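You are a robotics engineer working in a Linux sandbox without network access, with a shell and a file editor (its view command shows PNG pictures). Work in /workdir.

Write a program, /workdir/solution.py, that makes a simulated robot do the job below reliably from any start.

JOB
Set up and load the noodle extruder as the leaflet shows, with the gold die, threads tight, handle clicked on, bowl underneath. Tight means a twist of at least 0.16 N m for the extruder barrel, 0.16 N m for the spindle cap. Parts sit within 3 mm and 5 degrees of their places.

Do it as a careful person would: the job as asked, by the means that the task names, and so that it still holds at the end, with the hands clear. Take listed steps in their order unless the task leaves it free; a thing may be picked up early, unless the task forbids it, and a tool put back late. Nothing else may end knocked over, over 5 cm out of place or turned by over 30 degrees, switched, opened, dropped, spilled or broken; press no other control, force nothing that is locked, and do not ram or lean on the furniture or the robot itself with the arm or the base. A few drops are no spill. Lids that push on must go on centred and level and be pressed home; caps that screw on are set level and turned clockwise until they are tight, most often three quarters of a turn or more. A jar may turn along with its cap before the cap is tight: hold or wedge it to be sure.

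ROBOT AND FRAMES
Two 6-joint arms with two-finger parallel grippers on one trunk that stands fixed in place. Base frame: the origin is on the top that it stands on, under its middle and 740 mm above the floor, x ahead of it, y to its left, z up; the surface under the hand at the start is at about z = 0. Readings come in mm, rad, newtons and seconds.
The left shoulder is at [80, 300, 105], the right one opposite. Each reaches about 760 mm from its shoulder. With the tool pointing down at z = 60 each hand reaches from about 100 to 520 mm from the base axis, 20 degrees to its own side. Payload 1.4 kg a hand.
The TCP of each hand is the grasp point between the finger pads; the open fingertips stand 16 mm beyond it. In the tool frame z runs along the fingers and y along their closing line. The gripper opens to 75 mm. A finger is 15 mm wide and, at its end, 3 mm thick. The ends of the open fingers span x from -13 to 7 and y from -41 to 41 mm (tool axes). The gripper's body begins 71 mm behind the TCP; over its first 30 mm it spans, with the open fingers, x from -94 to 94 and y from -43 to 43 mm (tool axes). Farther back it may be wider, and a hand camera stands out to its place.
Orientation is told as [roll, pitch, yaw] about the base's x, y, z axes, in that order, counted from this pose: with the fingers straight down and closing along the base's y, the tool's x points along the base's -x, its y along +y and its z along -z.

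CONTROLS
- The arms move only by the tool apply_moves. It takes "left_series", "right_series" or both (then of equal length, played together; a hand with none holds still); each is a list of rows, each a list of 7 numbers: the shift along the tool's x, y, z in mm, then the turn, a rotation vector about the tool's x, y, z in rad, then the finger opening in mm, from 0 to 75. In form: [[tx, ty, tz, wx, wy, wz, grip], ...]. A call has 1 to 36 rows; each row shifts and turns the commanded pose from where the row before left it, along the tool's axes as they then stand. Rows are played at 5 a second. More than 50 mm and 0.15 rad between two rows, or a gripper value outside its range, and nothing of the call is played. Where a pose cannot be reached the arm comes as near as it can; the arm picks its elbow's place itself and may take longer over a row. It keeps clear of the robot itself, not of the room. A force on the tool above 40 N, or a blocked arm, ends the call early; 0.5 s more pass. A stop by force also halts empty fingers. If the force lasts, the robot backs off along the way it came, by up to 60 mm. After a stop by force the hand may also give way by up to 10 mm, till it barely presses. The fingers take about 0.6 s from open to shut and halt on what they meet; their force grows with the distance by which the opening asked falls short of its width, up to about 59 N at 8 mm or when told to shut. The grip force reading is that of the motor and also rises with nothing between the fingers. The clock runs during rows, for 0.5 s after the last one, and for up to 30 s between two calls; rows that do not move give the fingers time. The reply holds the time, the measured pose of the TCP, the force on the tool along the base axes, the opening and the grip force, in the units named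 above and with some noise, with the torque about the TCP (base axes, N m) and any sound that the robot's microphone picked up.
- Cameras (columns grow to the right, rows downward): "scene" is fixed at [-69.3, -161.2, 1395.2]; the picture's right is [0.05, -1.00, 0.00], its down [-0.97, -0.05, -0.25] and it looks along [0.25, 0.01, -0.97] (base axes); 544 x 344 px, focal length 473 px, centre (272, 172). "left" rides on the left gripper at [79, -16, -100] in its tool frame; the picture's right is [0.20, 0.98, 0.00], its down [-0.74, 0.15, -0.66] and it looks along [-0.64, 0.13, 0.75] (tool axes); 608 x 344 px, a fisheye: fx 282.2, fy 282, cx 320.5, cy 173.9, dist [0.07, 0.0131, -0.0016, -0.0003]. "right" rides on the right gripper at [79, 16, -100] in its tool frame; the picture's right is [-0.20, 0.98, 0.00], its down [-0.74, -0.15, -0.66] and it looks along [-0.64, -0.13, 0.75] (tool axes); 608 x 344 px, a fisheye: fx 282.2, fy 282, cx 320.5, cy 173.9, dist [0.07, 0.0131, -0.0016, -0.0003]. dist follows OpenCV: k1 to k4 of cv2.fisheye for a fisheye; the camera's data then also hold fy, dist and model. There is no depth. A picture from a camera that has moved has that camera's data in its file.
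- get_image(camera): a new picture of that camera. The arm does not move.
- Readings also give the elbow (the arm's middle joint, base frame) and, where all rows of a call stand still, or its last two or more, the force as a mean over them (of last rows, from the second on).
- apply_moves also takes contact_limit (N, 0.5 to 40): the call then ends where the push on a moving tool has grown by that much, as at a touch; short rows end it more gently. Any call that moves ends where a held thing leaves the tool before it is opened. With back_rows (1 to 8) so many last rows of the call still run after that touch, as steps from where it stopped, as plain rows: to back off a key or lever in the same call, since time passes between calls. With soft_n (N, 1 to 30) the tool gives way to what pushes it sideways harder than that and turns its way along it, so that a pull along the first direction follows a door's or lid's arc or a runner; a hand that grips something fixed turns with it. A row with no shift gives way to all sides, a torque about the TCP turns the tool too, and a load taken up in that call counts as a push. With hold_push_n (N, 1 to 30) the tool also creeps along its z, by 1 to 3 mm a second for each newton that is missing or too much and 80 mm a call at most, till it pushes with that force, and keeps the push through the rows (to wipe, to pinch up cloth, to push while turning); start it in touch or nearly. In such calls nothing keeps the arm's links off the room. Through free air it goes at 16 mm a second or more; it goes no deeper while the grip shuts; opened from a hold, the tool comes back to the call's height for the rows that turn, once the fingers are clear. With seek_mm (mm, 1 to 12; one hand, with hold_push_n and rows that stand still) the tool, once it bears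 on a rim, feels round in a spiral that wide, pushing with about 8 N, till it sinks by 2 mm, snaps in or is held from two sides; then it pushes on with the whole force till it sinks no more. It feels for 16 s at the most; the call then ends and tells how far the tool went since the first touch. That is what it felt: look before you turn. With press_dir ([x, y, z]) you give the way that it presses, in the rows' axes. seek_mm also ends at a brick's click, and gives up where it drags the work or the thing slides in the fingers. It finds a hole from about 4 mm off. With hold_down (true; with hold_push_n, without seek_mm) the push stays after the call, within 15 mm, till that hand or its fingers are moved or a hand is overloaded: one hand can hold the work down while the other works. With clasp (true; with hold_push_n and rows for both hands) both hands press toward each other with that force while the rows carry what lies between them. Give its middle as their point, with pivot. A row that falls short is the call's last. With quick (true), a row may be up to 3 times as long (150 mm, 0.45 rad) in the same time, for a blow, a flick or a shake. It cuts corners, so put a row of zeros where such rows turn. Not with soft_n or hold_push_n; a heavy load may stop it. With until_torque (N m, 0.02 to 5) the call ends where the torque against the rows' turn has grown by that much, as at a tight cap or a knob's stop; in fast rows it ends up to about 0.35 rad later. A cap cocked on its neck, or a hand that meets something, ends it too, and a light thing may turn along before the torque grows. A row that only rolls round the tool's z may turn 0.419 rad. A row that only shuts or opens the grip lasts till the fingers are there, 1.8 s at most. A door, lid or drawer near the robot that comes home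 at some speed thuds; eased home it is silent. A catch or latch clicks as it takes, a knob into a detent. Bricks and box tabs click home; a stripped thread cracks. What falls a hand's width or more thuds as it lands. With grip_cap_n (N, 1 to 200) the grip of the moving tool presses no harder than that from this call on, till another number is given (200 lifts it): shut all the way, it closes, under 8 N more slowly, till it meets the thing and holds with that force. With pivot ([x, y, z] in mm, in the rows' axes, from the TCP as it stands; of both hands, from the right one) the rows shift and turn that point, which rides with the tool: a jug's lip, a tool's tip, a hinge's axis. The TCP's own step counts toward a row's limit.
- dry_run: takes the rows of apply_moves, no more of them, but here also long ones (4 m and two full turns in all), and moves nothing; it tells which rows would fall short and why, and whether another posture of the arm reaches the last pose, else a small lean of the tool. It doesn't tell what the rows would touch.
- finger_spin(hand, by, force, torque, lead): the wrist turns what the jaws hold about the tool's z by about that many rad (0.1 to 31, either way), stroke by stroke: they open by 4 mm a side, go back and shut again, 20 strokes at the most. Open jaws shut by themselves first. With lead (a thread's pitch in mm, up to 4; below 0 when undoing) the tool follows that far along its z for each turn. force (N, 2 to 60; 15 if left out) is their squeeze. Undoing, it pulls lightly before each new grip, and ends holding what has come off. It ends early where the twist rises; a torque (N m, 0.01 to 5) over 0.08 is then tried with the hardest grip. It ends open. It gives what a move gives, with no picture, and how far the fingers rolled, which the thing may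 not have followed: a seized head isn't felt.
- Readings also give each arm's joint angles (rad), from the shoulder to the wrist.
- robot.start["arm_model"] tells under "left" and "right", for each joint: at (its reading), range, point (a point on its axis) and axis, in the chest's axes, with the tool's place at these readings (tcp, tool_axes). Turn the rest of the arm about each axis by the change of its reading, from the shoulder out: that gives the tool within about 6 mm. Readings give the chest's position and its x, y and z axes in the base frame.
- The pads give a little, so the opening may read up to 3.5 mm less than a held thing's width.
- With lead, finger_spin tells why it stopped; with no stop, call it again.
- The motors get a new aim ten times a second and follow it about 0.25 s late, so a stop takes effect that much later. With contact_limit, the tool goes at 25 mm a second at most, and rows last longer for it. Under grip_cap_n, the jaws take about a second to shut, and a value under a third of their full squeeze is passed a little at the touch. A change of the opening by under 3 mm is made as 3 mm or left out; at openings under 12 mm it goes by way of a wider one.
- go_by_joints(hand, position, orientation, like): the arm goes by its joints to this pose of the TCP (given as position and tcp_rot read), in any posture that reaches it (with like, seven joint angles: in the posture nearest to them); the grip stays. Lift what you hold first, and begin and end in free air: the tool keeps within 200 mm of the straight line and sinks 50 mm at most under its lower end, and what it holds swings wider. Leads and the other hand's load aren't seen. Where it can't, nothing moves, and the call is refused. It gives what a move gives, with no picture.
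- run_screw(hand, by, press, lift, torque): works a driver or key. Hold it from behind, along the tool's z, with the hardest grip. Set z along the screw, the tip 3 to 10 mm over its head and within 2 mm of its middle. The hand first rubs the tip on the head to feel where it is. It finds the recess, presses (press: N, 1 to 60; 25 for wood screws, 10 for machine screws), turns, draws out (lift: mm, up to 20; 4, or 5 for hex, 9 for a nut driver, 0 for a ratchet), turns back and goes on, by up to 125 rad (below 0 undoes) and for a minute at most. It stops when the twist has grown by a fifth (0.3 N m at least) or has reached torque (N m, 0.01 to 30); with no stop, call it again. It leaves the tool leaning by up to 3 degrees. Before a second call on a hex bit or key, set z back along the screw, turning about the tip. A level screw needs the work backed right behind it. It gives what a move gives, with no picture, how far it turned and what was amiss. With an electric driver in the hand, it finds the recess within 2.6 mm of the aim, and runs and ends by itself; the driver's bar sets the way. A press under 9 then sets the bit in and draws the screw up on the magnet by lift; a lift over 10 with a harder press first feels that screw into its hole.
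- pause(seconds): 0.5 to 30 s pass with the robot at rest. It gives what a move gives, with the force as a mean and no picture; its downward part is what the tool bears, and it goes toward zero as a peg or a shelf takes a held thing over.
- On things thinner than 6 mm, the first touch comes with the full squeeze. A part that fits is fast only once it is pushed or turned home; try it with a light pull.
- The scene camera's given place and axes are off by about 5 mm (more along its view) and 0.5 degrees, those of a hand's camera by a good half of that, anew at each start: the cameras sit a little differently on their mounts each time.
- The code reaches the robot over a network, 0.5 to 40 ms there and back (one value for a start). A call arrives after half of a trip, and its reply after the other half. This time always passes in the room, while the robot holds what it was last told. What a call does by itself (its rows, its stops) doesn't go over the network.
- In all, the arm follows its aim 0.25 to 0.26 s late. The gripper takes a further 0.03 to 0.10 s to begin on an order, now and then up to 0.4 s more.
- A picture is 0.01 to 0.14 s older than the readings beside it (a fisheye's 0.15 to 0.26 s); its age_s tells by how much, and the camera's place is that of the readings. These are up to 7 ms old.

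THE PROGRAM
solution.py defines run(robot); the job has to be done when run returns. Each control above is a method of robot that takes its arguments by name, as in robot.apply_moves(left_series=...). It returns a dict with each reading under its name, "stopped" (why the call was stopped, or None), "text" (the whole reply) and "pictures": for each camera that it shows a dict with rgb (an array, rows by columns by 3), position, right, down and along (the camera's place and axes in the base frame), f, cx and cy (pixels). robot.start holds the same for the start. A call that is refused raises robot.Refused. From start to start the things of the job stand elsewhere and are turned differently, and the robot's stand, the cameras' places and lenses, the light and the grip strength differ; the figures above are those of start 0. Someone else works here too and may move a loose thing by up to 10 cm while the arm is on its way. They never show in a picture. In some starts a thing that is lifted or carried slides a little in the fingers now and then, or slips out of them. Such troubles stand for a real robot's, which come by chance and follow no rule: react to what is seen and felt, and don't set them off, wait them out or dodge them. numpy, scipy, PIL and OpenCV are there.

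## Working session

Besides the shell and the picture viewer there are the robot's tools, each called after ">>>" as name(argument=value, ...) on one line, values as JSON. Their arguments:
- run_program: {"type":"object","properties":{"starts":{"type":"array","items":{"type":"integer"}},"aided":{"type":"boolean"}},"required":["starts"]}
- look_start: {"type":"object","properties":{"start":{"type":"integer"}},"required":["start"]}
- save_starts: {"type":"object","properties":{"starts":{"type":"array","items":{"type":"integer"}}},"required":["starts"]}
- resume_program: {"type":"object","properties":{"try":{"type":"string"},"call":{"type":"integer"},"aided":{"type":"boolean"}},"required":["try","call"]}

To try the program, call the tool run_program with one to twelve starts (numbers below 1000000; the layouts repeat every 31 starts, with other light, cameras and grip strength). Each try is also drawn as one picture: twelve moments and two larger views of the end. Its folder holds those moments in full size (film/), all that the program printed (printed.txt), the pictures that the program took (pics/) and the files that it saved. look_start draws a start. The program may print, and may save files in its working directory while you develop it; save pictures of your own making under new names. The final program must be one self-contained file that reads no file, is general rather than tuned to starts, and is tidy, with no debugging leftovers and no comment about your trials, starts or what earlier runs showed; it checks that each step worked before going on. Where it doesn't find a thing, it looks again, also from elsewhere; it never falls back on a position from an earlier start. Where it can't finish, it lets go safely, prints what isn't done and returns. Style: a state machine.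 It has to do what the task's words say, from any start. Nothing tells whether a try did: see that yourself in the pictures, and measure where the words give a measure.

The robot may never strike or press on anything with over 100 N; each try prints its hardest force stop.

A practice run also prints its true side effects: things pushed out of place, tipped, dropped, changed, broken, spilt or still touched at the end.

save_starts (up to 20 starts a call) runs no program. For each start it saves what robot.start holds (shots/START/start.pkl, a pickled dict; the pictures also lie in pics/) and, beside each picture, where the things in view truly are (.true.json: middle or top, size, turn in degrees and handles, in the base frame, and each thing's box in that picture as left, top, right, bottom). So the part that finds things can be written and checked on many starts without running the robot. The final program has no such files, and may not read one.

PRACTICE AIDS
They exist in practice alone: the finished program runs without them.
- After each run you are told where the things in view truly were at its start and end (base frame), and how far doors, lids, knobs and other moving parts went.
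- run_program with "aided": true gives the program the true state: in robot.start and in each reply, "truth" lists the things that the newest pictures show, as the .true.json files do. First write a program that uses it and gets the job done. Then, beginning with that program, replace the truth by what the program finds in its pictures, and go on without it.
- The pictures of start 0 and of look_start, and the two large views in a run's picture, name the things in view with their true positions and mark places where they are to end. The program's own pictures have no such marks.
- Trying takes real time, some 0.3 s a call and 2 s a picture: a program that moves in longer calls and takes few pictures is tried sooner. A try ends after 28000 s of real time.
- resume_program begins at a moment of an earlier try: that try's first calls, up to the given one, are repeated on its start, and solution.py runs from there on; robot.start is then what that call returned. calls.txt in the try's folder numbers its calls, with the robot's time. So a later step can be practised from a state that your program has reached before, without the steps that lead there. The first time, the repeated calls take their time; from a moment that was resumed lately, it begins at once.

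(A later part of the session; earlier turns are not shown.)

```bash
cd /workdir; cat src/00_head.py src/10_geometry.py src/20_shapes.py src/30_kinematics.py
```

```text
"""Sets up and loads the noodle extruder in the order of its leaflet.

The hand cameras survey the table, which also calibrates the arms. Parts are
found and measured by fitting edge models to the pictures. A state machine then
takes each part through finding, picking, placing, fastening and checking.

Lengths are in mm, angles in rad, forces in N. A pose is a 4 x 4 matrix; most
functions also take whole stacks of them.
"""
import itertools
from copy import copy
from dataclasses import dataclass, field, replace
from functools import cached_property
from operator import itemgetter

import cv2
import numpy as np
from scipy import ndimage, sparse
from scipy.sparse.csgraph import connected_components, dijkstra
from scipy.spatial import ConvexHull, cKDTree
from scipy.spatial.transform import Rotation

DEG = np.pi / 180
X, Y, Z = np.eye(3)
first = itemgetter(0)


class Setback(Exception):
    """A move or a check did not come out as planned."""
# ------------------------------------------------------------------ geometry

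def norm(v):
    return np.sqrt((v * v).sum(-1))


def unit(v):
    return v / (norm(v)[..., None] + 1e-12)


def skew(v):
    s = np.zeros(v.shape + (3,))
    s[..., 2, 1], s[..., 0, 2], s[..., 1, 0] = v[..., 0], v[..., 1], v[..., 2]
    return s - np.swapaxes(s, -1, -2)


def shift(v):
    v = np.asarray(v, float)
    pose = np.zeros(v.shape[:-1] + (4, 4)) + np.eye(4)
    pose[..., :3, 3] = v
    return pose


def turn(axis, angle):
    """The rotation about a unit axis through the origin."""
    angle, k = np.asarray(angle, float)[..., None, None], skew(axis)
    matrix = np.sin(angle) * k + (1 - np.cos(angle)) * (k @ k)
    pose = np.zeros(matrix.shape[:-2] + (4, 4)) + np.eye(4)
    pose[..., :3, :3] += matrix
    return pose


def spin(vector):
    return turn(unit(vector), norm(vector))


def rotvec(pose):
    return Rotation.from_matrix(pose[..., :3, :3]).as_rotvec()


def inverse(pose):
    return np.linalg.inv(pose)


def apply(pose, points):
    return np.asarray(points, float) @ np.swapaxes(pose[..., :3, :3], -1, -2) + (
        pose[..., None, :3, 3] if pose.ndim > 2 else pose[:3, 3])


def about(point, pose):
    """The same rotation, about an axis through the point."""
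    return shift(point) @ pose @ shift(-np.asarray(point))


def between(a, b):
    """The shortest rotation that takes direction a to direction b."""
    axis = np.cross(a, b)
    return turn(unit(axis) if norm(axis) > 1e-9 else X, np.arctan2(norm(axis), a @ b))


def line(a, b, step):
    """Poses along the straight way from a to b, without a."""
    twist, way = rotvec(inverse(a) @ b), b[:3, 3] - a[:3, 3]
    count = int(np.ceil(max(norm(way), 300 * norm(twist), 1e-3) / step))
    t = np.arange(1, count + 1)[:, None] / count
    return shift(t * way) @ a @ spin(t * twist)


def tilt_of(pose):
    return np.arccos(np.clip(pose[..., 2, 2], -1, 1))


def heading_of(vector):
    return np.arctan2(vector[..., 1], vector[..., 0])


def segment_distance(points, a, b):
    way = b - a
    t = np.clip(((points - a) * way).sum(-1) / (way * way).sum(-1), 0, 1)
    return norm(points - a - t[..., None] * way)
# -------------------------------------------------------------------- shapes

class Lathe:
    """A solid of revolution about z, from its profile of (radius, height)."""

    def __init__(self, profile, rims=(), at=(0, 0, 0), outline=True):
        self.profile, self.at = np.array(profile, float), np.array(at, float)
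        self.rims, self.outline = rims, outline
        self.corners = apply(turn(Z, np.arange(16) * np.pi / 8), self.profile @ [X, Z]).reshape(-1, 3) + self.at

    def edges(self, eye, step):
        """Points and directions along the rims and the outline seen from eye."""
        eye, points, along = eye - self.at, [np.zeros((0, 3))], [np.zeros((0, 3))]
        for r, z in self.profile[list(self.rims)]:
            a = np.linspace(0, 2 * np.pi, max(10, int(6.28 * r / step)), endpoint=False)
            points.append(np.c_[r * np.cos(a), r * np.sin(a), z + 0 * a])
            along.append(np.c_[-np.sin(a), np.cos(a), 0 * a])
        for (r0, z0), (r1, z1) in zip(self.profile, self.profile[1:]):
            if z1 <= z0 or not self.outline:
                continue
            cosine = (r0 - (r1 - r0) * (z0 - eye[2]) / (z1 - z0)) / (norm(eye[:2]) + 1e-9)
            count = int(np.hypot(r1 - r0, z1 - z0) / step + 0.5)
            if abs(cosine) >= 1 or not count:
                continue
            t = (np.arange(count)[:, None] + 0.5) / count
            for a in heading_of(eye) + np.arccos(cosine) * np.array([1, -1]):
                radial = np.array([np.cos(a), np.sin(a), 0])
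                way = (r1 - r0) * radial + (z1 - z0) * Z
                points.append(r0 * radial + z0 * Z + t * way)
                along.append(np.tile(unit(way), (count, 1)))
        return np.vstack(points) + self.at, np.vstack(along)

    def hides(self, eye, points):
        """Which of the points this solid hides from the eye."""
        d, e = points - eye, eye - self.at
        (r0, z0), (r1, z1) = self.profile[:-1].T[..., None], self.profile[1:].T[..., None]
        far, flat = 1 - 1.5 / norm(d), z0 == z1
        with np.errstate(all="ignore"):
            t = (z0 - e[2]) / d[:, 2]
            r = np.hypot(e[0] + t * d[:, 0], e[1] + t * d[:, 1])
            hit = flat & (t > 0) & (t < far) & ((r - r0) * (r - r1) < 0)
            slope = (r1 - r0) / (z1 - z0)
            r = r0 + slope * (e[2] - z0)
            a = d[:, 0] ** 2 + d[:, 1] ** 2 - (slope * d[:, 2]) ** 2
            b = d[:, :2] @ e[:2] - r * slope * d[:, 2]
            root = np.sqrt(b * b - a * (e[:2] @ e[:2] - r * r))
            for t in ((-b - root) / a, (root - b) / a):
                z = e[2] + t * d[:, 2]
                hit |= (t > 0) & (t < far - 0.02) & ((z - z0) * (z - z1) < 0)
        return hit.any(0)

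    def distance(self, points):
        """Signed distance to the cylinder around the solid."""
        p, (r, z) = points - self.at, self.profile.T
        out = np.hypot(p[..., 0], p[..., 1]) - r.max()
        up = np.abs(p[..., 2] - (z.max() + z.min()) / 2) - np.ptp(z) / 2
        return np.hypot(np.maximum(out, 0), np.maximum(up, 0)) + np.minimum(np.maximum(out, up), 0)


class Convex:
    """The convex hull of some points, grown by a margin."""

    def __init__(self, corners, margin=0.0):
        self.corners = np.array(corners, float)
        self.planes = np.unique(ConvexHull(self.corners).equations.round(6), axis=0)
        self.planes[:, 3] -= margin

    def hides(self, eye, points):
        rate = (points - eye) @ self.planes[:, :3].T + 1e-12
        t = -(self.planes[:, :3] @ eye + self.planes[:, 3]) / rate
        enter = np.where(rate < 0, t, 0).max(1)
        return np.maximum(enter, 0) < np.where(rate > 0, t, 1).min(1).clip(max=1)


class Box(Convex):
    def __init__(self, low, high, drawn=True):
        super().__init__(list(itertools.product(*zip(low, high))), -0.1)
        self.low, self.high, self.drawn = np.array(low, float), np.array(high, float), drawn

    def edges(self, eye, step):
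        points, along = [np.zeros((0, 3))], [np.zeros((0, 3))]
        for axis, size in enumerate(self.high - self.low):
            if self.drawn and size > 30:
                run = np.arange(step / 2, size, step)[:, None] * np.eye(3)[axis]
                starts = self.corners[self.corners[:, axis] == self.low[axis]]
                points.append((starts[:, None] + run).reshape(-1, 3))
                along.append(np.tile(np.eye(3)[axis], (len(points[-1]), 1)))
        return np.vstack(points), np.vstack(along)

    def distance(self, points):
        out = np.abs(points - (self.low + self.high) / 2) - (self.high - self.low) / 2
        return norm(np.maximum(out, 0)) + np.minimum(out.max(-1), 0)
# ---------------------------------------------------------------- kinematics

SIDES = {"left": 1.0, "right": -1.0}
DOWN = turn(Y, np.pi)
TOOL = DOWN @ shift([44, 0, 166.3])
LOWEST = np.array([-2.58, -1.536, 0.5, -1.536, -1.536, -2.059])
HIGHEST = np.array([2.58, 2.059, 3.054, 1.536, 1.536, 2.059])
STIFFNESS = np.array([80, 80, 80, 10, 10, 10.0])  # N m / rad
JOINT_AXES = np.array([Z, Y, Y, Y, X, Z])


def link_frames(side, q):
    """The frames of the six joints and of the tool, stacked along axis -3."""
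    offsets = [[60, 300 * side, 105], [20, 0, 0], [0, 0, 264], [245, 0, 60], [0, 0, -74], [0, 0, 0]]
    steps = shift(offsets) @ turn(JOINT_AXES, q - np.array([0, 0, 90, 90, 0, 0]) * DEG)
    frames = list(itertools.accumulate(np.moveaxis(steps, -3, 0), np.matmul))
    return np.stack(frames + [frames[-1] @ TOOL], -3)


def forward(side, q):
    return link_frames(side, q)[..., -1, :, :]


def backward(side, pose):
    """The joint angles for a tool pose; NaN where it is too far away."""
    hand = pose @ inverse(TOOL)
    wrist = hand[..., :3, 3] - [60, 300 * side, 105]
    yaw = heading_of(wrist)
    local = turn(Z, -yaw) @ hand
    pitch = np.arctan2(local[..., 0, 2], local[..., 2, 2])
    sway = -np.arcsin(np.clip(local[..., 1, 2], -1, 1))
    roll = np.arctan2(local[..., 1, 0], local[..., 1, 1])
    out = norm(wrist[..., :2]) - 20 + 74 * np.sin(pitch)
    up = wrist[..., 2] + 74 * np.cos(pitch)
    forearm = np.hypot(245, 60)
    with np.errstate(invalid="ignore"):
        bend = np.arccos((out ** 2 + up ** 2 - 264 ** 2 - forearm ** 2) / (2 * 264 * forearm))
    lift = np.arctan2(out, up) - np.arctan2(forearm * np.sin(bend), 264 + forearm * np.cos(bend))
    elbow = bend + np.arctan2(60, 245)
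    return np.stack([yaw, lift, elbow, (pitch - lift - elbow) % (2 * np.pi) - np.pi, sway, roll], -1)


def joint_room(q):
    """How far the joints are from their nearest limit."""
    return np.nan_to_num(np.minimum(q - LOWEST, HIGHEST - q).min(-1), nan=-1)


def joint_axes(frames):
    """Directions of the joints' axes, and a point on each."""
    return (frames[..., :6, :3, :3] @ JOINT_AXES[..., None])[..., 0], frames[..., :6, :3, 3]


def joint_torques(frames, point, force):
    """The torques (N m) that a force at a point puts on the joints."""
    axes, origins = joint_axes(frames)
    return (np.cross(point[..., None, :] - origins, np.asarray(force)[..., None, :]) * axes).sum(-1) / 1000


def gravity_torques(frames):
    origins = np.moveaxis(frames[..., :3, 3], -2, 0)
    hand = origins[6] + frames[..., 6, :3, :3] @ np.array([-30, 0, -90])
    masses = [(1.4, (origins[1] + origins[2]) / 2), (1.0, (origins[2] + origins[3]) / 2),
              (0.45, (origins[3] + origins[4]) / 2), (0.35, origins[4]), (0.8, hand)]
    return sum(joint_torques(frames, centre, -9.81 * mass * Z) * (np.arange(6) <= link)
               for link, (mass, centre) in enumerate(masses, 1))


def camera_mount(side):
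    """The hand camera's nominal pose in the tool frame."""
    right, along = np.array([0.2025 * side, 0.9793, 0]), np.array([-0.643, 0.1335 * side, 0.7541])
    mount = shift([79, -16 * side, -100.2])
    mount[:3, :3] = Rotation.from_matrix(np.c_[right, np.cross(along, right), along]).as_matrix()
    return mount


def hand_balls(side, opening):
    """Balls (x, y, z, radius) in the tool frame that cover the gripper."""
    finger = np.array([(4, 1.5, 14, 2), (-3, 1.5, 14, 2), (3, 2.5, 7, 3), (-8, 2.5, 7, 3), (2, 3, 0, 4),
                       (-14, 3, 0, 4), (1, 4, -8, 5), (-20, 4, -8, 5), (0, 6, -17, 7), (-28, 5, -17, 6),
                       (-1, 8, -27, 8), (-37, 7, -27, 7), (-4, 11, -38, 11), (-30, 11, -40, 11),
                       (-55, 11, -46, 11), (-85, 12, -55, 13), (-5, 12, -54, 13)]) + [0, opening / 2, 0, 0]
    body = [(x, y, -82, 15) for x in (-82, -44, -6) for y in (-30, 0, 30)]
    body += [(-44, 0, z, 31) for z in (-105, -135, -165)]
    body += [(88, -18 * side, -110, 22), (45, -9 * side, -120, 14), (10, 0, -122, 14)]
    return np.vstack([finger, finger * [1, -1, 1, 1], body])


def hand_solids(opening, margin):
    """Convex pieces in the tool frame that hide things from the hand's camera."""
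    tip = [(6.6, 0, 16), (6.6, 2.8, 16), (-4, 0, 16), (-4, 2.8, 16)]
    waist = [(6.6, 0, -11), (6.6, 7.3, -11), (-28, 0, -11), (-28, 7.3, -11)]
    root = [(6.6, 0, -48), (6.6, 23, -48), (-60, 0, -48), (-60, 23, -48)]
    slide = [(x, y, z) for x in (6.6, -97) for y in (0, 24) for z in (-48, -72)]
    pieces = [np.array(piece) + [0, opening / 2, 0] for piece in (tip + waist, waist + root, slide)]
    body = list(itertools.product((-94, 12), (-43, 43), (-101, -69)))
    return [Convex(piece * [1, s, 1], margin) for piece in pieces for s in (1, -1)] + [Convex(body, margin)]


def joint_distance(a, b):
    """Roughly how far the hand moves between two sets of joint angles."""
    return norm((a - b) * [400, 350, 350, 260, 230, 220])
```

```bash
cd /workdir; cat src/40_calibration.py src/50_parts.py
```

```text
# --------------------------------------------------- cameras and calibration

class Model:
    """Where an arm's tool and camera truly are at given joint readings.

    The rows of `values` are: joint offsets, bending per N m, play taken up by
    gravity, play taken up by the last move, and the error of the camera's mount.
    """
    USUAL = np.array([[0, 0.6, 0.3, 0, 0, 0], [0, 0.04, 0.05, 0.19, 0.2, 0], [0, 0, 0, 0.14, 0.19, 0],
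                      [-0.11, 0, 0, 0, -0.05, -0.06], [0] * 6]) * DEG
    SPREAD = np.array([[1.5, 0.6, 0.5, 3.5, 2, 3], [1e-3, 0.02, 0.04, 0.07, 0.08, 0.05],
                       [1e-3, 1e-3, 1e-3, 0.05, 0.05, 0.03], [0.04, 1e-3, 1e-3, 0.03, 0.03, 0.03],
                       [2.5 / DEG, 2.5 / DEG, 3.5 / DEG, 0.3, 0.3, 0.3]]) * DEG

    def __init__(self, side):
        self.side, self.table_tint = side, np.zeros(3)
        self.set_values(self.USUAL)

    def set_values(self, values):
        self.values = values
        self.mount = camera_mount(self.side) @ shift(values[4, :3]) @ spin(values[4, 3:])

    def terms(self, q, way=0):
        load = gravity_torques(link_frames(self.side, q + self.values[0]))
        return np.stack([np.ones_like(q), load - [0, 6, 5.5, 0, 0, 0], np.tanh(load / 0.08),
                         way * (np.abs(load) < 0.15)], -2)

    def bias(self, q, way=0):
        return (self.values[:4] * self.terms(q, way)).sum(-2)

    def frames(self, q, way=0):
        return link_frames(self.side, q + self.bias(q, way))

    def tool(self, q, way=0):
        return self.frames(q, way)[..., -1, :, :]

    def joints(self, pose):
        """The readings at which the tool truly is at the pose."""
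        q = backward(self.side, pose)
        return q - self.bias(q - self.values[0])


class View:
    """A hand camera's picture and the state of its arm at the time."""

    def __init__(self, picture, model, q, way, opening):
        self.rgb = np.ascontiguousarray(picture["rgb"], np.uint8)
        self.focal = np.array([picture["f"], picture["fy"]])
        self.centre, self.bend = np.array([picture["cx"], picture["cy"]]), picture["dist"]
        self.size = np.array(self.rgb.shape[1::-1])
        self.model, self.q, self.way = model, q, way
        self.hand, self.grains = hand_solids(opening, 1.3), {}
        self.place(model.tool(q, way))

    def place(self, tool):
        self.tool, self.camera = tool, tool @ self.model.mount
        self.eye = self.camera[:3, 3]

    def stretch(self, angle):
        return 1 + angle ** 2 * np.polyval(self.bend[::-1], angle ** 2)

    def project(self, points):
        local = (points - self.eye) @ self.camera[:3, :3]
        off_axis = norm(local[..., :2]) + 1e-9
        angle = np.minimum(np.arctan2(off_axis, local[..., 2]), 1.5)
        return self.centre + self.focal * local[..., :2] * (angle * self.stretch(angle) / off_axis)[..., None]

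    def rays(self, pixels):
        """Unit directions in the camera's frame."""
        flat = (pixels - self.centre) / self.focal
        angle = norm(flat)
        for _ in range(8):
            angle = norm(flat) / self.stretch(angle)
        return np.c_[unit(flat) * np.sin(angle)[:, None], np.cos(angle)]

    def sample(self, image, points):
        """The values of an image of this view at the points; zero outside of it."""
        pixels = self.project(points)
        column, row = np.moveaxis(np.clip(pixels + 0.5, 0, self.size - 1).astype(int), -1, 0)
        values = image[row, column]
        values[((pixels < 0) | (pixels > self.size - 1)).any(-1)] = 0
        return values

    def shows(self, points):
        """Which points lie in the picture and not behind the hand."""
        pixels = self.project(points)
        inside = ((pixels > 3) & (pixels < self.size - 4)).all(1) & (norm(pixels - self.centre) < 325)
        local = apply(inverse(self.tool), points)
        return inside & ~np.any([solid.hides(self.model.mount[:3, 3], local) for solid in self.hand], 0)

    @cached_property
    def free(self):
        """The mask of the pixels that look past the hand."""
        grid = np.mgrid[2:self.size[0]:4, 2:self.size[1]:4].T
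        free = self.shows(apply(self.camera, 600 * self.rays(grid.reshape(-1, 2)))).reshape(grid.shape[:2])
        return free.astype(np.uint8).repeat(4, 0).repeat(4, 1)

    @cached_property
    def lab(self):
        return cv2.cvtColor(self.rgb.astype(np.float32) / 255, cv2.COLOR_RGB2Lab) * np.float32([1, 1.5, 1.5])

    @cached_property
    def tint(self):
        """Logarithms of red over green, blue over green, and green."""
        red, green, blue = cv2.split(np.log(cv2.GaussianBlur(self.rgb.astype(np.float32), (0, 0), 0.8) + 6))
        return np.dstack([red - green, blue - green, green])

    def grain(self, blur):
        """Nearby edges as complex numbers whose angle is twice that of their normal."""
        if blur not in self.grains:
            smooth = cv2.GaussianBlur(self.lab, (0, 0), 0.8)
            slope = cv2.Sobel(smooth, -1, 1, 0, scale=1 / 8) + 1j * cv2.Sobel(smooth, -1, 0, 1, scale=1 / 8)
            grain = (slope * slope).sum(-1)
            grain = ndimage.gaussian_filter(self.free * grain / (np.abs(grain) + 3), blur)
            self.grains[blur] = (grain / (np.abs(grain) + 0.8 / blur)).astype(np.complex64)
        return self.grains[blur]

    def features(self):
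        """Rays and descriptors of the SIFT features beside the hand."""
        sift = cv2.SIFT_create(1200, contrastThreshold=0.012)
        keys, words = sift.detectAndCompute(cv2.cvtColor(self.rgb, cv2.COLOR_RGB2GRAY),
                                            cv2.erode(self.free, np.ones((17, 17))))
        if len(keys) < 2:
            return np.tile(Z, (2, 1)), np.zeros((2, 128), np.float32)
        return self.rays(np.array([key.pt for key in keys]) - 0.25), np.sqrt(words / words.sum(1, keepdims=True))


def match_features(a, b):
    likeness = a @ b.T
    index, best = np.arange(len(a)), likeness.argmax(1)
    top, mutual = likeness[index, best], likeness.argmax(0)[best] == index
    likeness[index, best] = 0
    good = mutual & (top > 0.88) & (1 - top < 0.72 * (1 - likeness.max(1)))
    return index[good], best[good]


def agreeing(a, b):
    """Which pairs of rays fit one relative camera pose, whatever it is."""
    if len(a) >= 14:
        inliers = cv2.findEssentialMat(a[:, :2] / a[:, 2:], b[:, :2] / b[:, 2:], np.eye(3), cv2.USAC_FAST, 0.99, 0.005)[1]
        if inliers is not None and inliers.sum() >= 13:
            return inliers.ravel() > 0
    return False


def link_tracks(views, rays, matches, tolerance):
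    """Chains the matches that fit the camera poses: view, track and ray of each sighting."""
    start = np.cumsum([0] + [len(r) for r in rays])
    links = [np.zeros((0, 2), int)]
    for (i, j), (a, b) in matches.items():
        ray_a, ray_b = rays[i][a] @ views[i].camera[:3, :3].T, rays[j][b] @ views[j].camera[:3, :3].T
        base = unit(views[j].eye - views[i].eye)
        normal = unit(np.cross(base, ray_a))
        good = ((np.abs((normal * ray_b).sum(1)) < tolerance) & (ray_a @ base > ray_b @ base - tolerance)
                & ((np.cross(base, ray_b) * normal).sum(1) > 0))
        if tolerance > 0.05:
            good[good] = agreeing(rays[i][a[good]], rays[j][b[good]])
        if good.sum() >= 5:
            links.append(np.c_[a[good] + start[i], b[good] + start[j]])
    links = np.vstack(links)
    graph = sparse.coo_matrix((np.ones(len(links)), links.T), shape=(start[-1], start[-1]))
    track = connected_components(graph, directed=False)[1]
    view = np.repeat(np.arange(len(views)), np.diff(start))
    length = np.bincount(track)
    distinct = np.bincount(np.unique(track * len(views) + view) // len(views))
    kept = np.flatnonzero(((length > 1) & (length == distinct))[track])
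    kept = kept[np.argsort(track[kept], kind="stable")]
    return view[kept], np.unique(track[kept], return_inverse=True)[1], np.vstack(rays)[kept]


def camera_twists(view, slack):
    """Places a view by its model; returns how its camera moves with the model's values and its joints."""
    model = view.model
    frames = model.frames(view.q + slack, view.way)
    view.place(frames[-1])
    axes, origins = joint_axes(frames)
    joints = np.vstack([np.cross(origins, axes).T, axes.T])
    own, none = view.camera[:3, :3], np.zeros((3, 3))
    mount = np.block([[own, skew(view.eye) @ own], [none, own]])
    return np.hstack([joints * term for term in model.terms(view.q, view.way)] + [mount]), joints


def adjust_bundle(views, models, slack, sightings, scales, freedom):
    """Fits the arm models to feature tracks; returns the well-seen points.

    A point is held as a direction from its first camera and a nearness, so that
    far things help too. `slack` is each view's own small error in the joints.
    With little `freedom`, only the joint offsets are fitted.
    """
    view, track, ray = sightings
    count, tracks, shared = len(views), track.max() + 1, 30 * len(models)
    across = unit(np.cross(ray, Y))
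    basis = np.stack([across, np.cross(ray, across)], 1) * views[0].focal[0]
    total = sparse.csr_matrix((np.ones(len(track)), (track, np.arange(len(track)))))
    anchor = np.searchsorted(track, np.arange(tracks))
    spread = np.r_[Model.SPREAD[0], freedom * Model.SPREAD[1:].ravel()]
    prior = np.r_[np.tile(spread, len(models)), np.full(6 * count, 0.15 * DEG * freedom)] ** -2.0
    rows, direction = np.arange(len(track) + 1), None
    for scale in scales:
        twists = np.zeros((count, 6, len(prior)))
        for i, v in enumerate(views):
            at, own = 30 * models.index(v.model), shared + 6 * i
            twists[i, :, at:at + 30], twists[i, :, own:own + 6] = camera_twists(v, slack[i])
        twists = twists.reshape(6 * count, -1)
        cameras = np.array([v.camera for v in views])[view]
        eyes, plane = cameras[:, :3, 3], basis @ np.swapaxes(cameras[:, :3, :3], 1, 2)
        seen, offset = np.einsum("nij,nj->ni", cameras[:, :3, :3], ray), eyes[anchor][track] - eyes
        if direction is None:
            direction = seen[anchor]
            miss, gain = (np.einsum("nij,nj->ni", plane, v) for v in (direction[track], offset))
            nearness = np.clip(-(total @ (miss * gain).sum(1)) / (total @ norm(gain) ** 2 + 1e-9), 1e-4, 1 / 80)
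        near = nearness[track, None]
        sight = direction[track] + near * offset
        miss = np.einsum("nij,nj->ni", plane, unit(sight))
        error = norm(miss)
        weight = (1 + (error / scale) ** 2) ** -0.75 / max(0.5, scale / 2) * ((sight * seen).sum(1) > 0)
        slope = (plane - miss[..., None] * unit(sight)[:, None]) * (weight / norm(sight))[:, None, None]
        tangent = np.swapaxes(plane[anchor], 1, 2) / views[0].focal[0]
        by_point = np.concatenate([slope @ tangent[track], slope @ offset[..., None] / 1000], 2)
        by_camera = np.concatenate([-slope * near[..., None], slope @ skew(sight + near * eyes)], 2)
        blocks = (total @ (np.swapaxes(by_point, 1, 2) @ by_point).reshape(-1, 9)).reshape(-1, 3, 3)
        give = sparse.bsr_matrix((np.linalg.inv(blocks + 0.01 * np.eye(3)), rows[:tracks], rows[:tracks + 1]))
        by_point = sparse.bsr_matrix((by_point, track, rows)).tocsr()
        by_camera = sparse.bsr_matrix((by_camera, view, rows), shape=(2 * len(view), 6 * count)).tocsr()
        residual, coupling = (miss * weight[:, None]).ravel(), by_camera.T @ by_point
        normal = (by_camera.T @ by_camera - coupling @ give @ coupling.T).toarray()
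        gradient = by_camera.T @ residual - coupling @ (give @ (by_point.T @ residual))
        state = np.concatenate([(m.values - m.USUAL).ravel() for m in models] + [slack.ravel()])
        step = -np.linalg.solve(twists.T @ normal @ twists + np.diag(prior), twists.T @ gradient + prior * state)
        for model, change in zip(models, step[:shared].reshape(-1, 5, 6)):
            model.set_values(model.values + change)
        slack += step[shared:].reshape(-1, 6)
        moved = twists @ step
        change = -(give @ (by_point.T @ residual + coupling.T @ moved)).reshape(-1, 3)
        moved = moved.reshape(-1, 6)[view[anchor]]
        nearness = nearness + change[:, 2] / 1000
        direction = (direction + np.einsum("nij,nj->ni", tangent, change[:, :2])
                     - nearness[:, None] * (moved[:, :3] + np.cross(moved[:, 3:], eyes[anchor])))
        nearness, direction = np.clip(nearness / norm(direction), -1e-3, 1 / 60), unit(direction)
    parallax = nearness * np.maximum.reduceat(norm(np.cross(offset, direction[track])), anchor)
    good = (total @ (error > 1.0) == 0) & (parallax > 0.25)
    return (eyes[anchor] + direction / np.maximum(nearness, 1e-5)[:, None])[good], np.bincount(track)[good]


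def calibrate(views, models):
    """Fits the arm models to the views; returns feature points and how often each was seen."""
    rays, words = zip(*(view.features() for view in views))
    matches = {(i, j): match_features(words[i], words[j]) for i, j in itertools.combinations(range(len(views)), 2)}
    slack = np.zeros((len(views), 6))
    for tolerance, scales, freedom in ((0.25, (40, 30, 20, 12, 8, 5, 3), 0.03), (0.06, (8, 5, 4, 3, 3), 0.1),
                                       (0.025, (3, 2, 2, 1.5, 1.5), 0.6), (0.01, (1.5, 1, 1, 1, 1), 1)):
        sightings = link_tracks(views, rays, matches, tolerance)
        if len(sightings[0]) < 100:
            raise Setback("too few features to calibrate the arms")
        points, seen = adjust_bundle(views, models, slack, sightings, scales, freedom)
    for view, own in zip(views, slack):
        view.place(view.model.tool(view.q + own, view.way))
    return points, seen
# --------------------------------------------------------------------- parts

@dataclass(eq=False)
class Part:
    """A thing's shape in its own frame (z up when assembled), and where it is believed to be."""
    name: str
    shapes: list
    colours: tuple
    centre: float         # height of the middle of its bulk
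    radius: float         # of its bulk
    rests: tuple          # tilts (degrees) at which it may lie about
    mass: float = 0.0     # kg
    round: bool = True
    pose: np.ndarray = None

    @property
    def middle(self):
        return apply(self.pose, self.centre * Z)

    def at(self, pose):
        return replace(self, pose=pose)

    def distance(self, points):
        local = apply(inverse(self.pose), points)
        return np.min([shape.distance(local) for shape in self.shapes], 0)

    def hides(self, eye, points):
        back = inverse(self.pose)
        eye, points = apply(back, eye), apply(back, points)
        return np.any([shape.hides(eye, points) for shape in self.shapes], 0)

    def edges(self, eye, step):
        """Points and directions along the edges that can be seen from the eye."""
        own_eye = apply(inverse(self.pose), eye)
        points, along = map(np.vstack, zip(*(shape.edges(own_eye, step) for shape in self.shapes)))
        seen = ~np.any([shape.hides(own_eye, points) for shape in self.shapes], 0)
        return apply(self.pose, points[seen]), along[seen] @ self.pose[:3, :3].T


def make_parts():
    def die():
        return [Lathe([(0, 0), (22, 0), (22, 22), (20.5, 22), (20.5, 3), (0, 3)], (1, 2, 3))]

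    stand = [Box([-90, -75, 0], [90, 65, 15]), Box([-80, -34, 76], [80, 34, 81.4]),
             Lathe([(26.4, 81.4), (26.4, 93), (22.95, 93), (22.95, 81.4), (17.8, 81.4)], (1, 2, 4)),
             Lathe([(5, 15), (5, 76)], at=(70, 0, 0)), Lathe([(5, 15), (5, 76)], at=(-70, 0, 0))]
    barrel = [Lathe([(27.4, 15), (27.4, 0), (30.3, 0), (30.3, 15), (22.6, 15)], (1, 2, 3)),
              Lathe([(24.75, 15), (24.75, 78), (22.6, 78), (22.6, 15)], (1, 2))]
    cap = [Lathe([(0, 23), (26, 23), (26, 0), (29, 0), (29, 26.5), (0, 26.5)], (2, 3, 4)),
           Lathe([(9.5, 26.5), (9.5, 36), (0, 36)], (1,)),
           Lathe([(4.5, 36), (4.5, 80), (3.3, 80), (3.3, 92), (0, 92)], (3,))]
    dough = [Lathe([(0, 0), (17, 0), (19, 2), (19, 60), (17, 62), (0, 62)], (2, 3))]
    piston = [Lathe([(0, 0), (22, 0), (22, 9.5), (0, 9.5)], (1, 2)), Lathe([(7.5, 9.5), (7.5, 24), (0, 24)], (1,))]
    handle = [Lathe([(0, 0), (12, 0), (12, 22), (0, 22)], (1, 2)),
              Box([10, -6.5, 7.5], [55, 6.5, 19]), Box([-55, -6.5, 7.5], [-10, 6.5, 19])]
    bowl = [Lathe([(0, 0), (22, 0), (31, 7), (39, 14), (44, 21), (48, 29), (50, 37), (47.5, 37), (37, 17), (0, 6)],
                  (6, 7))]
    metal = ("steel", "white")
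    return {part.name: part for part in (
        Part("stand", stand, ("brown",), 10, 60, (0,), round=False),
        Part("gold die", die(), ("gold",), 11, 17, (0, 15, 90)),
        Part("slotted die", die(), metal, 11, 17, (0, 15)),
        Part("barrel", barrel, metal, 39, 25, (0, 95, 180)),
        Part("dough", dough, ("dough",), 31, 18, (0, 90)),
        Part("piston", piston, ("white",), 7, 16, (0, 15, 90, 135)),
        Part("cap", cap, metal, 14, 22, (0, 75, 92, 108)),
        Part("handle", handle, ("red",), 12, 11, (0,), round=False),
        Part("bowl", bowl, ("white",), 24, 36, (0, 13)))}
```

```bash
cd /workdir; cat src/55_vision.py src/60_arm.py
```

```text
# ---------------------------------------------------- finding and measuring

# Mean and spread of the tints, taken against that of the table in the same camera.
COLOURS = {"table": ((-0.01, 0, -0.1), (0.03, 0.03, 0.4)), "mat": ((-0.12, 0.32, -0.35), (0.08, 0.1, 0.4)),
           "wood": ((0.21, -0.22, -0.05), (0.04, 0.05, 0.25)), "shaded wood": ((0.3, -0.38, -0.5), (0.06, 0.09, 0.3)),
           "brown": ((0.37, -0.16, -0.55), (0.08, 0.07, 0.35)), "gold": ((0.42, -0.8, -0.95), (0.12, 0.25, 0.4)),
           "dough": ((0.16, -0.13, -0.15), (0.03, 0.04, 0.25)), "white": ((0.09, 0.04, 0.05), (0.025, 0.03, 0.2)),
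           "steel": ((0.1, 0.01, -0.5), (0.04, 0.06, 0.5)), "red": ((0.8, -0.08, -0.7), (0.2, 0.12, 0.4))}
WORKSPACE = np.array([[0, -640], [560, 720]])
BOARD = 8.0


def learn_table_tint(model, views):
    ground = np.mgrid[150:450:10, 0:600:10, 0:1].reshape(3, -1).T * [1, model.side, 1]
    tints = np.vstack([v.sample(v.tint, ground[v.shows(ground)]) for v in views if v.model is model])
    model.table_tint = np.median(tints[(tints[:, 0] < -0.01) & (np.abs(tints[:, 1] + 0.05) < 0.15)], 0)


def colour_share(view, points, colours):
    """How likely the picture has one of the colours at each point."""
    tint = view.sample(view.tint, points) - view.model.table_tint
    odds = {name: (1 + norm((tint - mean) / spread) ** 2 / 6) ** -4.5 / np.prod(spread) ** 0.7
            for name, (mean, spread) in COLOURS.items()}
    return sum(odds[name] for name in colours) / sum(odds.values())


def visible_edges(view, part, blockers, spacing):
    """Edge points of the part that the view shows, their pixels and their normals in the picture."""
    points, along = part.edges(view.eye, spacing * norm(part.middle - view.eye) / view.focal[0])
    seen = view.shows(points)
    for other in blockers:
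        seen &= ~other.hides(view.eye, points)
    points, pixels = points[seen], view.project(points[seen])
    return points, pixels, unit(view.project(points + 0.1 * along[seen]) - pixels) @ [[0, 1], [-1, 0]]


def nearest_edges(view, pixels, normals, reach):
    """How far along each normal the likeliest edge lies, and how clear it is (0 to 1)."""
    steps = np.arange(-int(2 * reach) - 3, int(2 * reach) + 4) / 2
    beside = np.array([-1.5, 0, 1.5])[:, None] * (normals @ [[0, 1], [-1, 0]])[:, None, None]
    grid = pixels[:, None, None] + steps[:, None, None] * normals[:, None, None] + beside
    colour = cv2.remap(view.lab, grid.astype(np.float32).reshape(len(pixels), -1, 2), None, cv2.INTER_CUBIC,
                       borderMode=cv2.BORDER_REPLICATE).reshape(len(pixels), len(steps), 3, 3)
    slope = norm((colour[:, 2:] - colour[:, :-2]).mean(2))
    crossing = norm(colour[:, 2:-2, 0] - colour[:, 2:-2, 2]) / 3
    before, here, after, steps = slope[:, :-2], slope[:, 1:-1], slope[:, 2:], steps[2:-2]
    clear = np.maximum(here - crossing, 0) * ((here >= before) & (here > after))
    best = np.arange(len(pixels)), (clear / (clear + 4) * np.exp(-0.5 * (steps / (0.6 * reach)) ** 2)).argmax(1)
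    fraction = 0.25 * (before - after)[best] / np.minimum((before - 2 * here + after)[best], -1e-6)
    return steps[best[1]] + np.clip(fraction, -0.25, 0.25), clear[best] ** 2 / (clear[best] ** 2 + 6)


def misfit(pose, prior, point):
    """The shift of the point and the turn that lead from the prior to the pose."""
    change = pose @ inverse(prior)
    return np.r_[apply(change, point) - point, rotvec(change)]


def fit_edges(parts, spreads, views, slacks, reaches, blockers=()):
    """Moves the parts, and the views within their slack, till their edges match the pictures.

    A spread is (mm, degrees), a slack is in mm. Returns for each part the share
    of its edge points that found an edge, and the number of these points.
    """
    starts = [part.pose for part in parts] + [view.tool for view in views]
    pivots = [part.middle for part in parts] + [view.eye for view in views]
    spreads = list(spreads) + [(slack + 1e-3, slack / 4 + 1e-3) for slack in slacks]
    prior = (np.repeat(np.array(spreads) * [1, DEG], 3, 1).ravel()) ** -2.0
    poses = list(starts)
    for reach in reaches:
        normal = np.diag(prior)
        gradient = -prior * np.concatenate([misfit(*each) for each in zip(poses, starts, pivots)])
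        centres = [apply(pose @ inverse(start), pivot) for pose, start, pivot in zip(poses, starts, pivots)]
        hits, counts = np.zeros(len(parts)), np.zeros(len(parts))
        for (i, part), (j, view) in itertools.product(enumerate(parts), enumerate(views, len(parts))):
            others = [other for other in parts if other is not part] + list(blockers)
            points, pixels, normals = visible_edges(view, part, others, 3 if reach < 4 else 4)
            if len(points) < 4:
                continue
            offset, clear = nearest_edges(view, pixels, normals, reach)
            rate = np.stack([((view.project(points + 0.1 * axis) - pixels) * normals).sum(1) * 10
                             for axis in np.eye(3)], 1)
            slope = np.c_[rate, np.cross(points - centres[i], rate), -rate, -np.cross(points - centres[j], rate)]
            weight = clear / (1 + (offset / (0.3 * reach)) ** 2) / max(1, reach / 2) ** 2
            index = np.r_[6 * i:6 * i + 6, 6 * j:6 * j + 6]
            normal[np.ix_(index, index)] += slope.T @ (slope * weight[:, None])
            gradient[index] += slope.T @ (weight * offset)
            hits[i] += (clear * np.exp(-(offset / 1.1) ** 2)).sum()
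            counts[i] += len(points)
        steps = np.linalg.solve(normal, gradient).reshape(-1, 6)
        poses = [shift(step[:3]) @ about(centre, spin(step[3:])) @ pose
                 for step, centre, pose in zip(steps, centres, poses)]
        for part, pose in zip(parts, poses):
            part.pose = pose
        for view, pose in zip(views, poses[len(parts):]):
            view.place(pose)
    return hits / (counts + 10), counts


def best_views(views, point, count, blockers=()):
    """The nearest views that show the surroundings of the point."""
    around = point + np.vstack([np.eye(3), -np.eye(3)]) * 15

    def worth(view):
        seen = view.shows(around)
        for other in blockers:
            seen &= ~other.hides(view.eye, around)
        return seen.mean() / norm(point - view.eye)

    ranked = sorted(((worth(view), i) for i, view in enumerate(views)), reverse=True)
    return [views[i] for value, i in ranked[:count] if value > max(0.3 * ranked[0][0], 5e-4)]


def resting_poses(part):
    """The ways in which the part may lie on a level top at z = 0, with its middle over the origin."""
    corners, poses = np.vstack([shape.corners for shape in part.shapes]), []
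    for tilt in part.rests:
        lying = turn(Y, tilt * DEG) @ shift(-part.centre * Z)
        lying = shift(-apply(lying, corners)[:, 2].min() * Z) @ lying
        count = 24 if not part.round else 1 if tilt % 180 == 0 else 6 if tilt < 30 else 18
        poses.extend(turn(Z, np.arange(count) * 2 * np.pi / count) @ lying)
    return np.array(poses)


def coloured_spots(part, views, region, count):
    """Places where the views agree on a patch of the part's colour and size."""
    x, y = (np.arange(low, high, 8.0) for low, high in region.T)
    ground = np.stack(np.meshgrid(x, y, [BOARD / 2], indexing="ij"), -1)[:, :, 0]
    heights = apply(resting_poses(part), part.centre * Z[None])[:, 0, 2]
    contrast = np.zeros(ground.shape[:2])
    for height in {round(h / 12) * 12 for h in heights}:
        share, seen = np.zeros((2,) + ground.shape[:2])
        for view in views:
            points = ground + height * Z
            weight = view.sample(view.free, points) * (300 / norm(points - view.eye)) ** 2
            share[weight > 0] += weight[weight > 0] * colour_share(view, points[weight > 0], part.colours)
            seen += weight
        inner, outer = (ndimage.gaussian_filter(share, s * part.radius / 8)
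                        / (ndimage.gaussian_filter(seen, s * part.radius / 8) + 0.3) for s in (0.5, 1.6))
        contrast = np.maximum(contrast, inner - 0.8 * outer)
    peaks = (contrast == ndimage.maximum_filter(contrast, 5)) & (contrast > max(0.04, 0.3 * contrast.max()))
    return ground[peaks][np.argsort(-contrast[peaks])[:count]] * [1, 1, 0]


def line_up(part, pose, views, stride, blur):
    """Shifts the pose to where its edges line up best with the pictures; returns a score too."""
    span = np.arange(-4, 5) * stride
    offsets = np.array(list(itertools.product(span, span, (-BOARD / 2, BOARD / 2) if blur < 3 else (0,))))
    score, total = np.zeros(len(offsets)), 5
    for view in views:
        points, _, normals = visible_edges(view, part.at(pose), (), 7)
        score += (view.sample(view.grain(blur), points + offsets[:, None]) @ (normals @ [1, -1j]) ** 2).real
        total += len(points)
    return score.max() / total, shift(offsets[score.argmax()]) @ pose


def rough_poses(part, spot, views):
    """The likeliest ways for the part to rest near the spot, with their scores."""
    extent = max(norm(shape.corners - part.centre * Z).max() for shape in part.shapes)
    coarse = [line_up(part, pose, views, extent / 8, 3 if extent < 45 else 5)
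              for pose in shift(spot + BOARD / 2 * Z) @ resting_poses(part)]
    return [max((line_up(part, about(part.at(pose).middle, turn(Z, angle * DEG)) @ pose, views, 1 + extent / 40, 2)
                 for angle in (-7, -3.5, 0, 3.5, 7)), key=first)
            for _, pose in sorted(coarse, key=first, reverse=True)[:6]]


def colour_match(part, views):
    inside = apply(part.pose, part.centre * Z + part.radius * 0.6 * np.vstack([np.eye(3), -np.eye(3)]) * [1, 1, 0.3])
    shares = np.concatenate([colour_share(view, inside[view.shows(inside)], part.colours) for view in views])
    return shares.sum() / (len(shares) + 1)


def search(part, views, region, blockers=()):
    """Fitted guesses at the part's pose within the region, as (merit, part), the best first."""
    guesses, found = [], []
    for spot in coloured_spots(part, views, region, 6):
        near = best_views(views, spot + 25 * Z, 4, blockers)
        guesses += [(score * (0.25 + colour_match(part.at(pose), near)), pose)
                    for score, pose in rough_poses(part, spot, near) if near]
    for _, pose in sorted(guesses, key=first, reverse=True)[:8]:
        guess = part.at(pose)
        near = [copy(view) for view in best_views(views, guess.middle, 6, blockers)]
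        if near:
            support = fit_edges([guess], [(8, 12)], near, [1.0] * len(near), (8, 6, 5, 4, 3, 2.5, 2, 2), blockers)[0][0]
            found.append((support * min(1, 0.4 + 1.5 * colour_match(guess, near)), guess))
    return sorted(found, key=first, reverse=True)
# ------------------------------------------------------------ driving an arm

OPEN = 75.0


class Arm:
    """Moves one arm to true poses, and keeps its readings and what it holds."""

    def __init__(self, robot, name):
        self.robot, self.name, self.side = robot, name, SIDES[name]
        self.model = Model(self.side)
        self.mirror = np.array([self.side, 1, 1, 1, self.side, self.side])
        self.opening, self.load, self.hold = OPEN, None, None
        self.q, self.way, self.sounds = np.zeros(6), np.zeros(6), ""
        self.read(robot.start)
        self.aim = self.goal = self.lead = None

    def read(self, reply):
        raw = reply[f"{self.name}_joint angles"]
        q = self.mirror * [-raw[0], raw[1], raw[3], raw[4], raw[5] - np.pi / 2, raw[6]]
        self.way, self.q = np.where(np.abs(q - self.q) > 0.006, np.sign(q - self.q), self.way), q
        self.width = reply[f"{self.name}_grip_width"]
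        self.force, self.torque = np.array(reply[f"{self.name}_force"]), np.array(reply[f"{self.name}_torque"])
        self.sounds += reply["text"].partition("heard")[2].partition("\n")[0]

    @property
    def tool(self):
        return self.model.tool(self.q, self.way)

    @property
    def carried(self):
        return self.load.at(self.tool @ self.hold)

    def take_over(self):
        """Makes the commanded pose known again, by commanding the present one."""
        self.aim = np.clip(self.q + self.give(self.q), LOWEST + 0.02, HIGHEST - 0.02)
        pose = forward(self.side, self.aim)
        self.read(self.robot.go_by_joints(hand=self.name, position=pose[:3, 3].tolist(),
                                          orientation=Rotation.from_matrix((pose @ DOWN)[:3, :3]).as_euler("xyz").tolist()))
        self.goal, self.lead = self.tool, np.zeros(6)

    def give(self, q, push=(0, 0, 0)):
        """How far the soft joints must be led to bear the load and to push with it."""
        frames = link_frames(self.side, q)
        if self.load is None:
            return joint_torques(frames, frames[..., 6, :3, 3], push) / STIFFNESS
        centre = (frames[..., 6, :, :] @ self.hold @ [0, 0, self.load.centre, 1])[..., :3]
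        return joint_torques(frames, centre, 9.81 * self.load.mass * Z + push) / STIFFNESS

    def play(self, aims, **options):
        """Plays one row for each set of joint angles; raises Setback where the arm does not follow."""
        if not np.isfinite(aims).all():
            raise Setback("a pose is out of reach")
        aims = np.clip(aims, LOWEST + 0.01, HIGHEST - 0.01)
        poses = [forward(self.side, self.aim)]
        for pose in forward(self.side, aims):
            poses.extend(line(poses[-1], pose, 44))
        steps = inverse(np.array(poses[:-1])) @ poses[1:]
        rows = np.c_[steps[:, :3, 3], rotvec(steps), np.full(len(steps), self.opening)].round(6)
        for begin in range(0, len(rows), 36):
            reply = self.robot.apply_moves(**{f"{self.name}_series": rows[begin:begin + 36].tolist()}, **options)
            self.read(reply)
            if reply["stopped"] or "out of reach" in reply["text"]:
                self.take_over()
                raise Setback(reply["stopped"] or f"the {self.name} arm fell short")
        self.aim = aims[-1]

    def rest(self, rows=3, **options):
        self.play(np.tile(self.aim, (rows, 1)), **options)

    def travel(self, corners):
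        """Goes through the corners along straight lines in joint space, gently at each."""
        path, pace = [], 30 if self.load is None else 22
        for a, b in zip([self.aim - self.give(self.aim)] + list(corners), corners):
            t = np.linspace(0, np.pi, int(1.57 * joint_distance(a, b) / pace) + 3)[1:, None]
            path.extend(a + (b - a) * (1 - np.cos(t)) / 2)
        path = np.array(path + [path[-1]] * 2)
        self.play(path + self.give(path))
        self.goal, self.lead = self.model.tool(path[-1]), np.zeros(6)

    def follow(self, poses, push=(0, 0, 0), still=1):
        """Plays one row for each true pose."""
        path = self.model.joints(np.array(list(poses) + [poses[-1]] * still))
        self.play(path + self.give(path, np.array(push)) + self.lead)
        self.goal = poses[-1]

    def glide(self, pose, step=10, push=(0, 0, 0)):
        self.follow(line(self.goal, pose, step), push)

    def correct(self, pose, gain=0.7):
        """Leads the joints further by a share of what they lack to the pose."""
        lack = self.model.joints(pose) - self.model.joints(self.tool)
        self.lead = np.clip(self.lead + gain * np.nan_to_num(lack), -0.06, 0.06)

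    def settle(self, pose, tolerance=1.2, point=(0, 0, 0), step=10):
        """Glides to the pose and works off the joints' sag and friction at a point of the tool."""
        self.glide(pose, step)
        for _ in range(9):
            off = misfit(self.tool, pose, apply(pose, point))
            if norm(off[:3] * [1, 1, 0.6]) < tolerance and norm(off[3:]) < 1.2 * DEG * tolerance ** 0.5:
                return
            self.correct(pose)
            self.follow([pose])
        if norm(off[:3]) > 5:
            raise Setback(f"the {self.name} hand is held back")

    def open(self, opening=OPEN):
        self.opening = float(opening)
        self.rest(3)

    def shut(self, force):
        self.opening = 0.0
        self.rest(1, grip_cap_n=force)
        for _ in range(4):
            before = self.width
            self.rest(2)
            if before - self.width < 0.6:
                break

    def look(self):
        self.rest(2)
        picture = self.robot.get_image(camera=self.name)["pictures"][self.name]
        return View(picture, self.model, self.q, self.way, self.width)
```

```bash
cd /workdir; cat dev/survey.py; echo ------; cat dev/survey2.py; echo ------; cat dev/off.py; echo -----; cat dev/t6.py; echo ----; cat dev/t8.py
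```

```text
import sys;sys.path.insert(0,'/workdir/dev')
from lib import *
import pickle
SURVEY=np.array([[-8,-8,118,81,44,-89],[-4,-34,128,75,48,-101],[-69,-16,133,75,60,-82],[-63,-35,122,73,24,-50],[-45,-18,108,82,-18,-57],[-83,-31,117,81,16,63],[48,-17,111,81,-8,2],[12,-26,116,78,-2,27],[-51,-8,131,-26,15,64],[-9,-21,137,18,-57,99],[8,-30,133,56,-58,85],[61,-33,137,65,-52,90],[-35,18,58,79,-19,89],[-58,-3,95,72,21,70],[44,-6,98,79,-39,-43],[81,-29,121,78,-19,-69],[34,-34,115,69,-14,-25]])*DEG
PARK=np.array([15,-20,100,70,0,0])*DEG
def canon(s,q): return np.array([-s*q[0],q[1],q[3],q[4],s*(q[5]-np.pi/2),s*q[6]])
def run(robot):
    sys.stdout=open('out.txt','w');out=[];last=robot.start
    for h,s in SIDES.items():
        q=canon(s,robot.start[h+'_joint angles']);cmd=forward(s,q)
        cmd[:3,3]=robot.start[h+'_position']
        out.append(dict(h=h,q=q,prev=q,pic=robot.start['pictures'][h],w=75.,truth=robot.start.get('truth')))
        for i,g in enumerate(np.vstack([SURVEY,PARK])*[s,1,1,1,s,s]):
            for n in range(1,99):
                P=forward(s,q+(g-q)*np.linspace(0,1,n+1)[:,None]);P[0]=cmd;D=inverse(P[:-1])@P[1:]
                if norm(D[:,:3,3]).max()<46 and norm(rotvec(D)).max()<.14: break
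            rows=np.c_[D[:,:3,3],rotvec(D),np.full(n,75.)].tolist()+[[0.]*6+[75.]]
            r=robot.apply_moves(**{h+'_series':rows});cmd=P[-1]
            if r['stopped'] or 'reach' in r['text']: print(h,i,r['text'])
            if i<len(SURVEY):
                p=robot.get_image(camera=h);out.append(dict(h=h,q=canon(s,r[h+'_joint angles']),prev=q,pic=p['pictures'][h],w=r[h+'_grip_width'],truth=p.get('truth'),read=(r[h+'_position'],r[h+'_tcp_rot']),keys=list(p)))
            q=g
    pickle.dump(out,open('survey.pkl','wb'))
if __name__=='__main__':
    for q in np.vstack([SURVEY,PARK]): B=hand_balls(1,75);P=apply(forward(1,q),B[:,:3]);print(forward(1,q)[:3,3].round(),forward(1,q)[:3,2].round(2),P.min(0).round(),P.max(0).round())
------
import sys;sys.path.insert(0,'/workdir/dev')
from lib import *
import pickle
from survey import SURVEY,PARK
class Spy:
    def __init__(s,r): s.r=r;s.start=r.start;s.last=None
    def get_image(s,**k): s.pic=s.r.get_image(**k);return s.pic
    def apply_moves(s,**k): s.last=s.r.apply_moves(**k);return s.last
    def go_by_joints(s,**k): return s.r.go_by_joints(**k)
def run(robot):
    sys.stdout=open('out.txt','w');out=[];robot=Spy(robot)
    for h in SIDES:
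        a=Arm(robot,h);out.append(dict(h=h,q=a.q,way=np.zeros(6),pic=robot.start['pictures'][h],w=75.,truth=robot.start.get('truth'),read=(robot.start[h+'_position'],robot.start[h+'_tcp_rot'])))
        a.take_over()
        for g in SURVEY*a.mirror:
            a.travel([g]);q0=a.q;v=a.look();r=robot.last;print(h,((q0-g)/DEG).round(2),((a.q-q0)/DEG).round(2))
            out.append(dict(h=h,q=a.q,way=a.way,pic=robot.pic['pictures'][h],w=a.width,truth=robot.pic.get('truth'),read=(r[h+'_position'],r[h+'_tcp_rot'])))
        a.travel([PARK*a.mirror])
    pickle.dump(out,open('survey.pkl','wb'))
------
import sys,os;os.environ['OMP_NUM_THREADS']=os.environ['OPENBLAS_NUM_THREADS']='1';sys.path.insert(0,'/workdir/dev')
from lib import *
import lib,pickle,glob,time,json
from mont import mont
cv2.setNumThreads(1);np.set_printoptions(precision=2,suppress=True,linewidth=200)
def load(start):
    S=pickle.load(open(sorted(glob.glob(f'/workdir/runs/*start{start}/survey.pkl'))[-1],'rb'));models={h:Model(s) for h,s in SIDES.items()}
    V=[View(v['pic'],models[v['h']],v['q'],v['way'] if 'way' in v else np.sign(v['q']-v['prev'])*(abs(v['q']-v['prev'])>.02),v['w']) for v in S]
    tr={t['name']:t for v in S for t in v['truth'] or []}
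    return V,list(models.values()),tr
NAMES={'stand':'noodle extruder stand','gold die':'round hole die','slotted die':'slotted die','barrel':'extruder barrel','dough':'buckwheat dough roll','piston':'extruder piston','cap':'spindle cap','handle':'spindle handle','bowl':'blue noodle bowl'}
MID={'stand':[0,-5,46.5],'gold die':[0,0,11],'slotted die':[0,0,11],'barrel':[0,0,39],'dough':[0,0,31],'piston':[0,0,12],'cap':[0,0,46],'handle':[0,0,11],'bowl':[0,0,18.5]}
def calibrated(s):
    f=f'/tmp/cal2_{s}.pkl'
    if not os.path.exists(f):
        V,M,tr=load(s);P,n=calibrate(V,M)
        for m in M: learn_table_tint(m,V)
        for v in V: v.__dict__.pop('tint',0)
        pickle.dump((V,M,tr,P,n),open(f,'wb'))
    return pickle.load(open(f,'rb'))
def overlay(v,parts,size=300,spacing=3,blockers=(),pad=10):
    U=np.vstack([visible_edges(v,p,[o for o in parts if o is not p]+list(blockers),spacing)[1] for p in parts])
    if not len(U): U=np.array([[0,0],[600,340.]])
    lo=np.clip(U.min(0)-pad,0,[590,330]).astype(int);hi=np.clip(U.max(0)+pad,lo+8,[608,344]).astype(int);z=size/max(hi-lo)
    im=cv2.resize(v.rgb[lo[1]:hi[1],lo[0]:hi[0],::-1],None,fx=z,fy=z,interpolation=cv2.INTER_CUBIC)
    for u in (U-lo+.5)*z-.5: cv2.circle(im,(int(u[0]*8),int(u[1]*8)),8,(255,0,255),-1,cv2.LINE_AA,3)
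    return im[::-1,::-1]
-----
from off import *
for s in sys.argv[1:]:
    V,M,tr,P,n=calibrated(s);parts=make_parts();bl=[];R={};t=time.time()
    for name,p in parts.items():
        R[name]=search(p,V,WORKSPACE,bl)
        if name=='stand': bl=[R[name][0][1]]
    A=np.array([apply(R[k][0][1].pose,MID[k]) for k in R]);B=np.array([tr[NAMES[k]]['centre'] for k in R]);ok=norm(A-B)<40
    for _ in range(3):
        a,b=A[ok].mean(0),B[ok].mean(0);Rm=Rotation.align_vectors(np.vstack([B[ok]-b,300*Z]),np.vstack([A[ok]-a,300*Z]))[0];E=Rm.apply(A-a)+b-B;ok=norm(E)<max(5,2*np.median(norm(E)))
    print('start',s,'t%.0f'%(time.time()-t),(Rm.as_rotvec()/DEG).round(1),(b-a).round(1),'stand tilt',(rotvec(between(Z,bl[0].pose[:3,2]))/DEG).round(1))
    for (k,F),e in zip(R.items(),E):
        wrong=[m for m,g in F if norm(g.middle-F[0][1].middle)>4];print(f' {k[:6]} {F[0][0]:.2f}/{max(wrong+[0]):.2f} n{len(F)-len(wrong)}',*e.round().astype(int),'T%.0f'%(tilt_of(F[0][1].pose)/DEG-tr[NAMES[k]]['tilt']),end=' |')
    print();pickle.dump({k:F[0][1].pose for k,F in R.items()},open(f'/tmp/found{s}.pkl','wb'))
----
from off import *
for s in sys.argv[1:]:
    V,M,tr,P,n=calibrated(s);print(s,len(P),(n>2).sum())
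    for m in M:
        v=m.values;sl=np.array([misfit(w.tool,m.tool(w.q,w.way),w.tool[:3,3]) for w in V if w.model is m])
        print('  ',np.degrees(v[0]).round(1),'|',np.degrees(v[1,1:]),np.degrees(v[2,3:]),np.degrees(v[3])[[0,3,4,5]],'|',v[4,:3].round(1),np.degrees(v[4,3:]).round(1),'sl %.1f'%norm(sl[:,:3]).mean())
```

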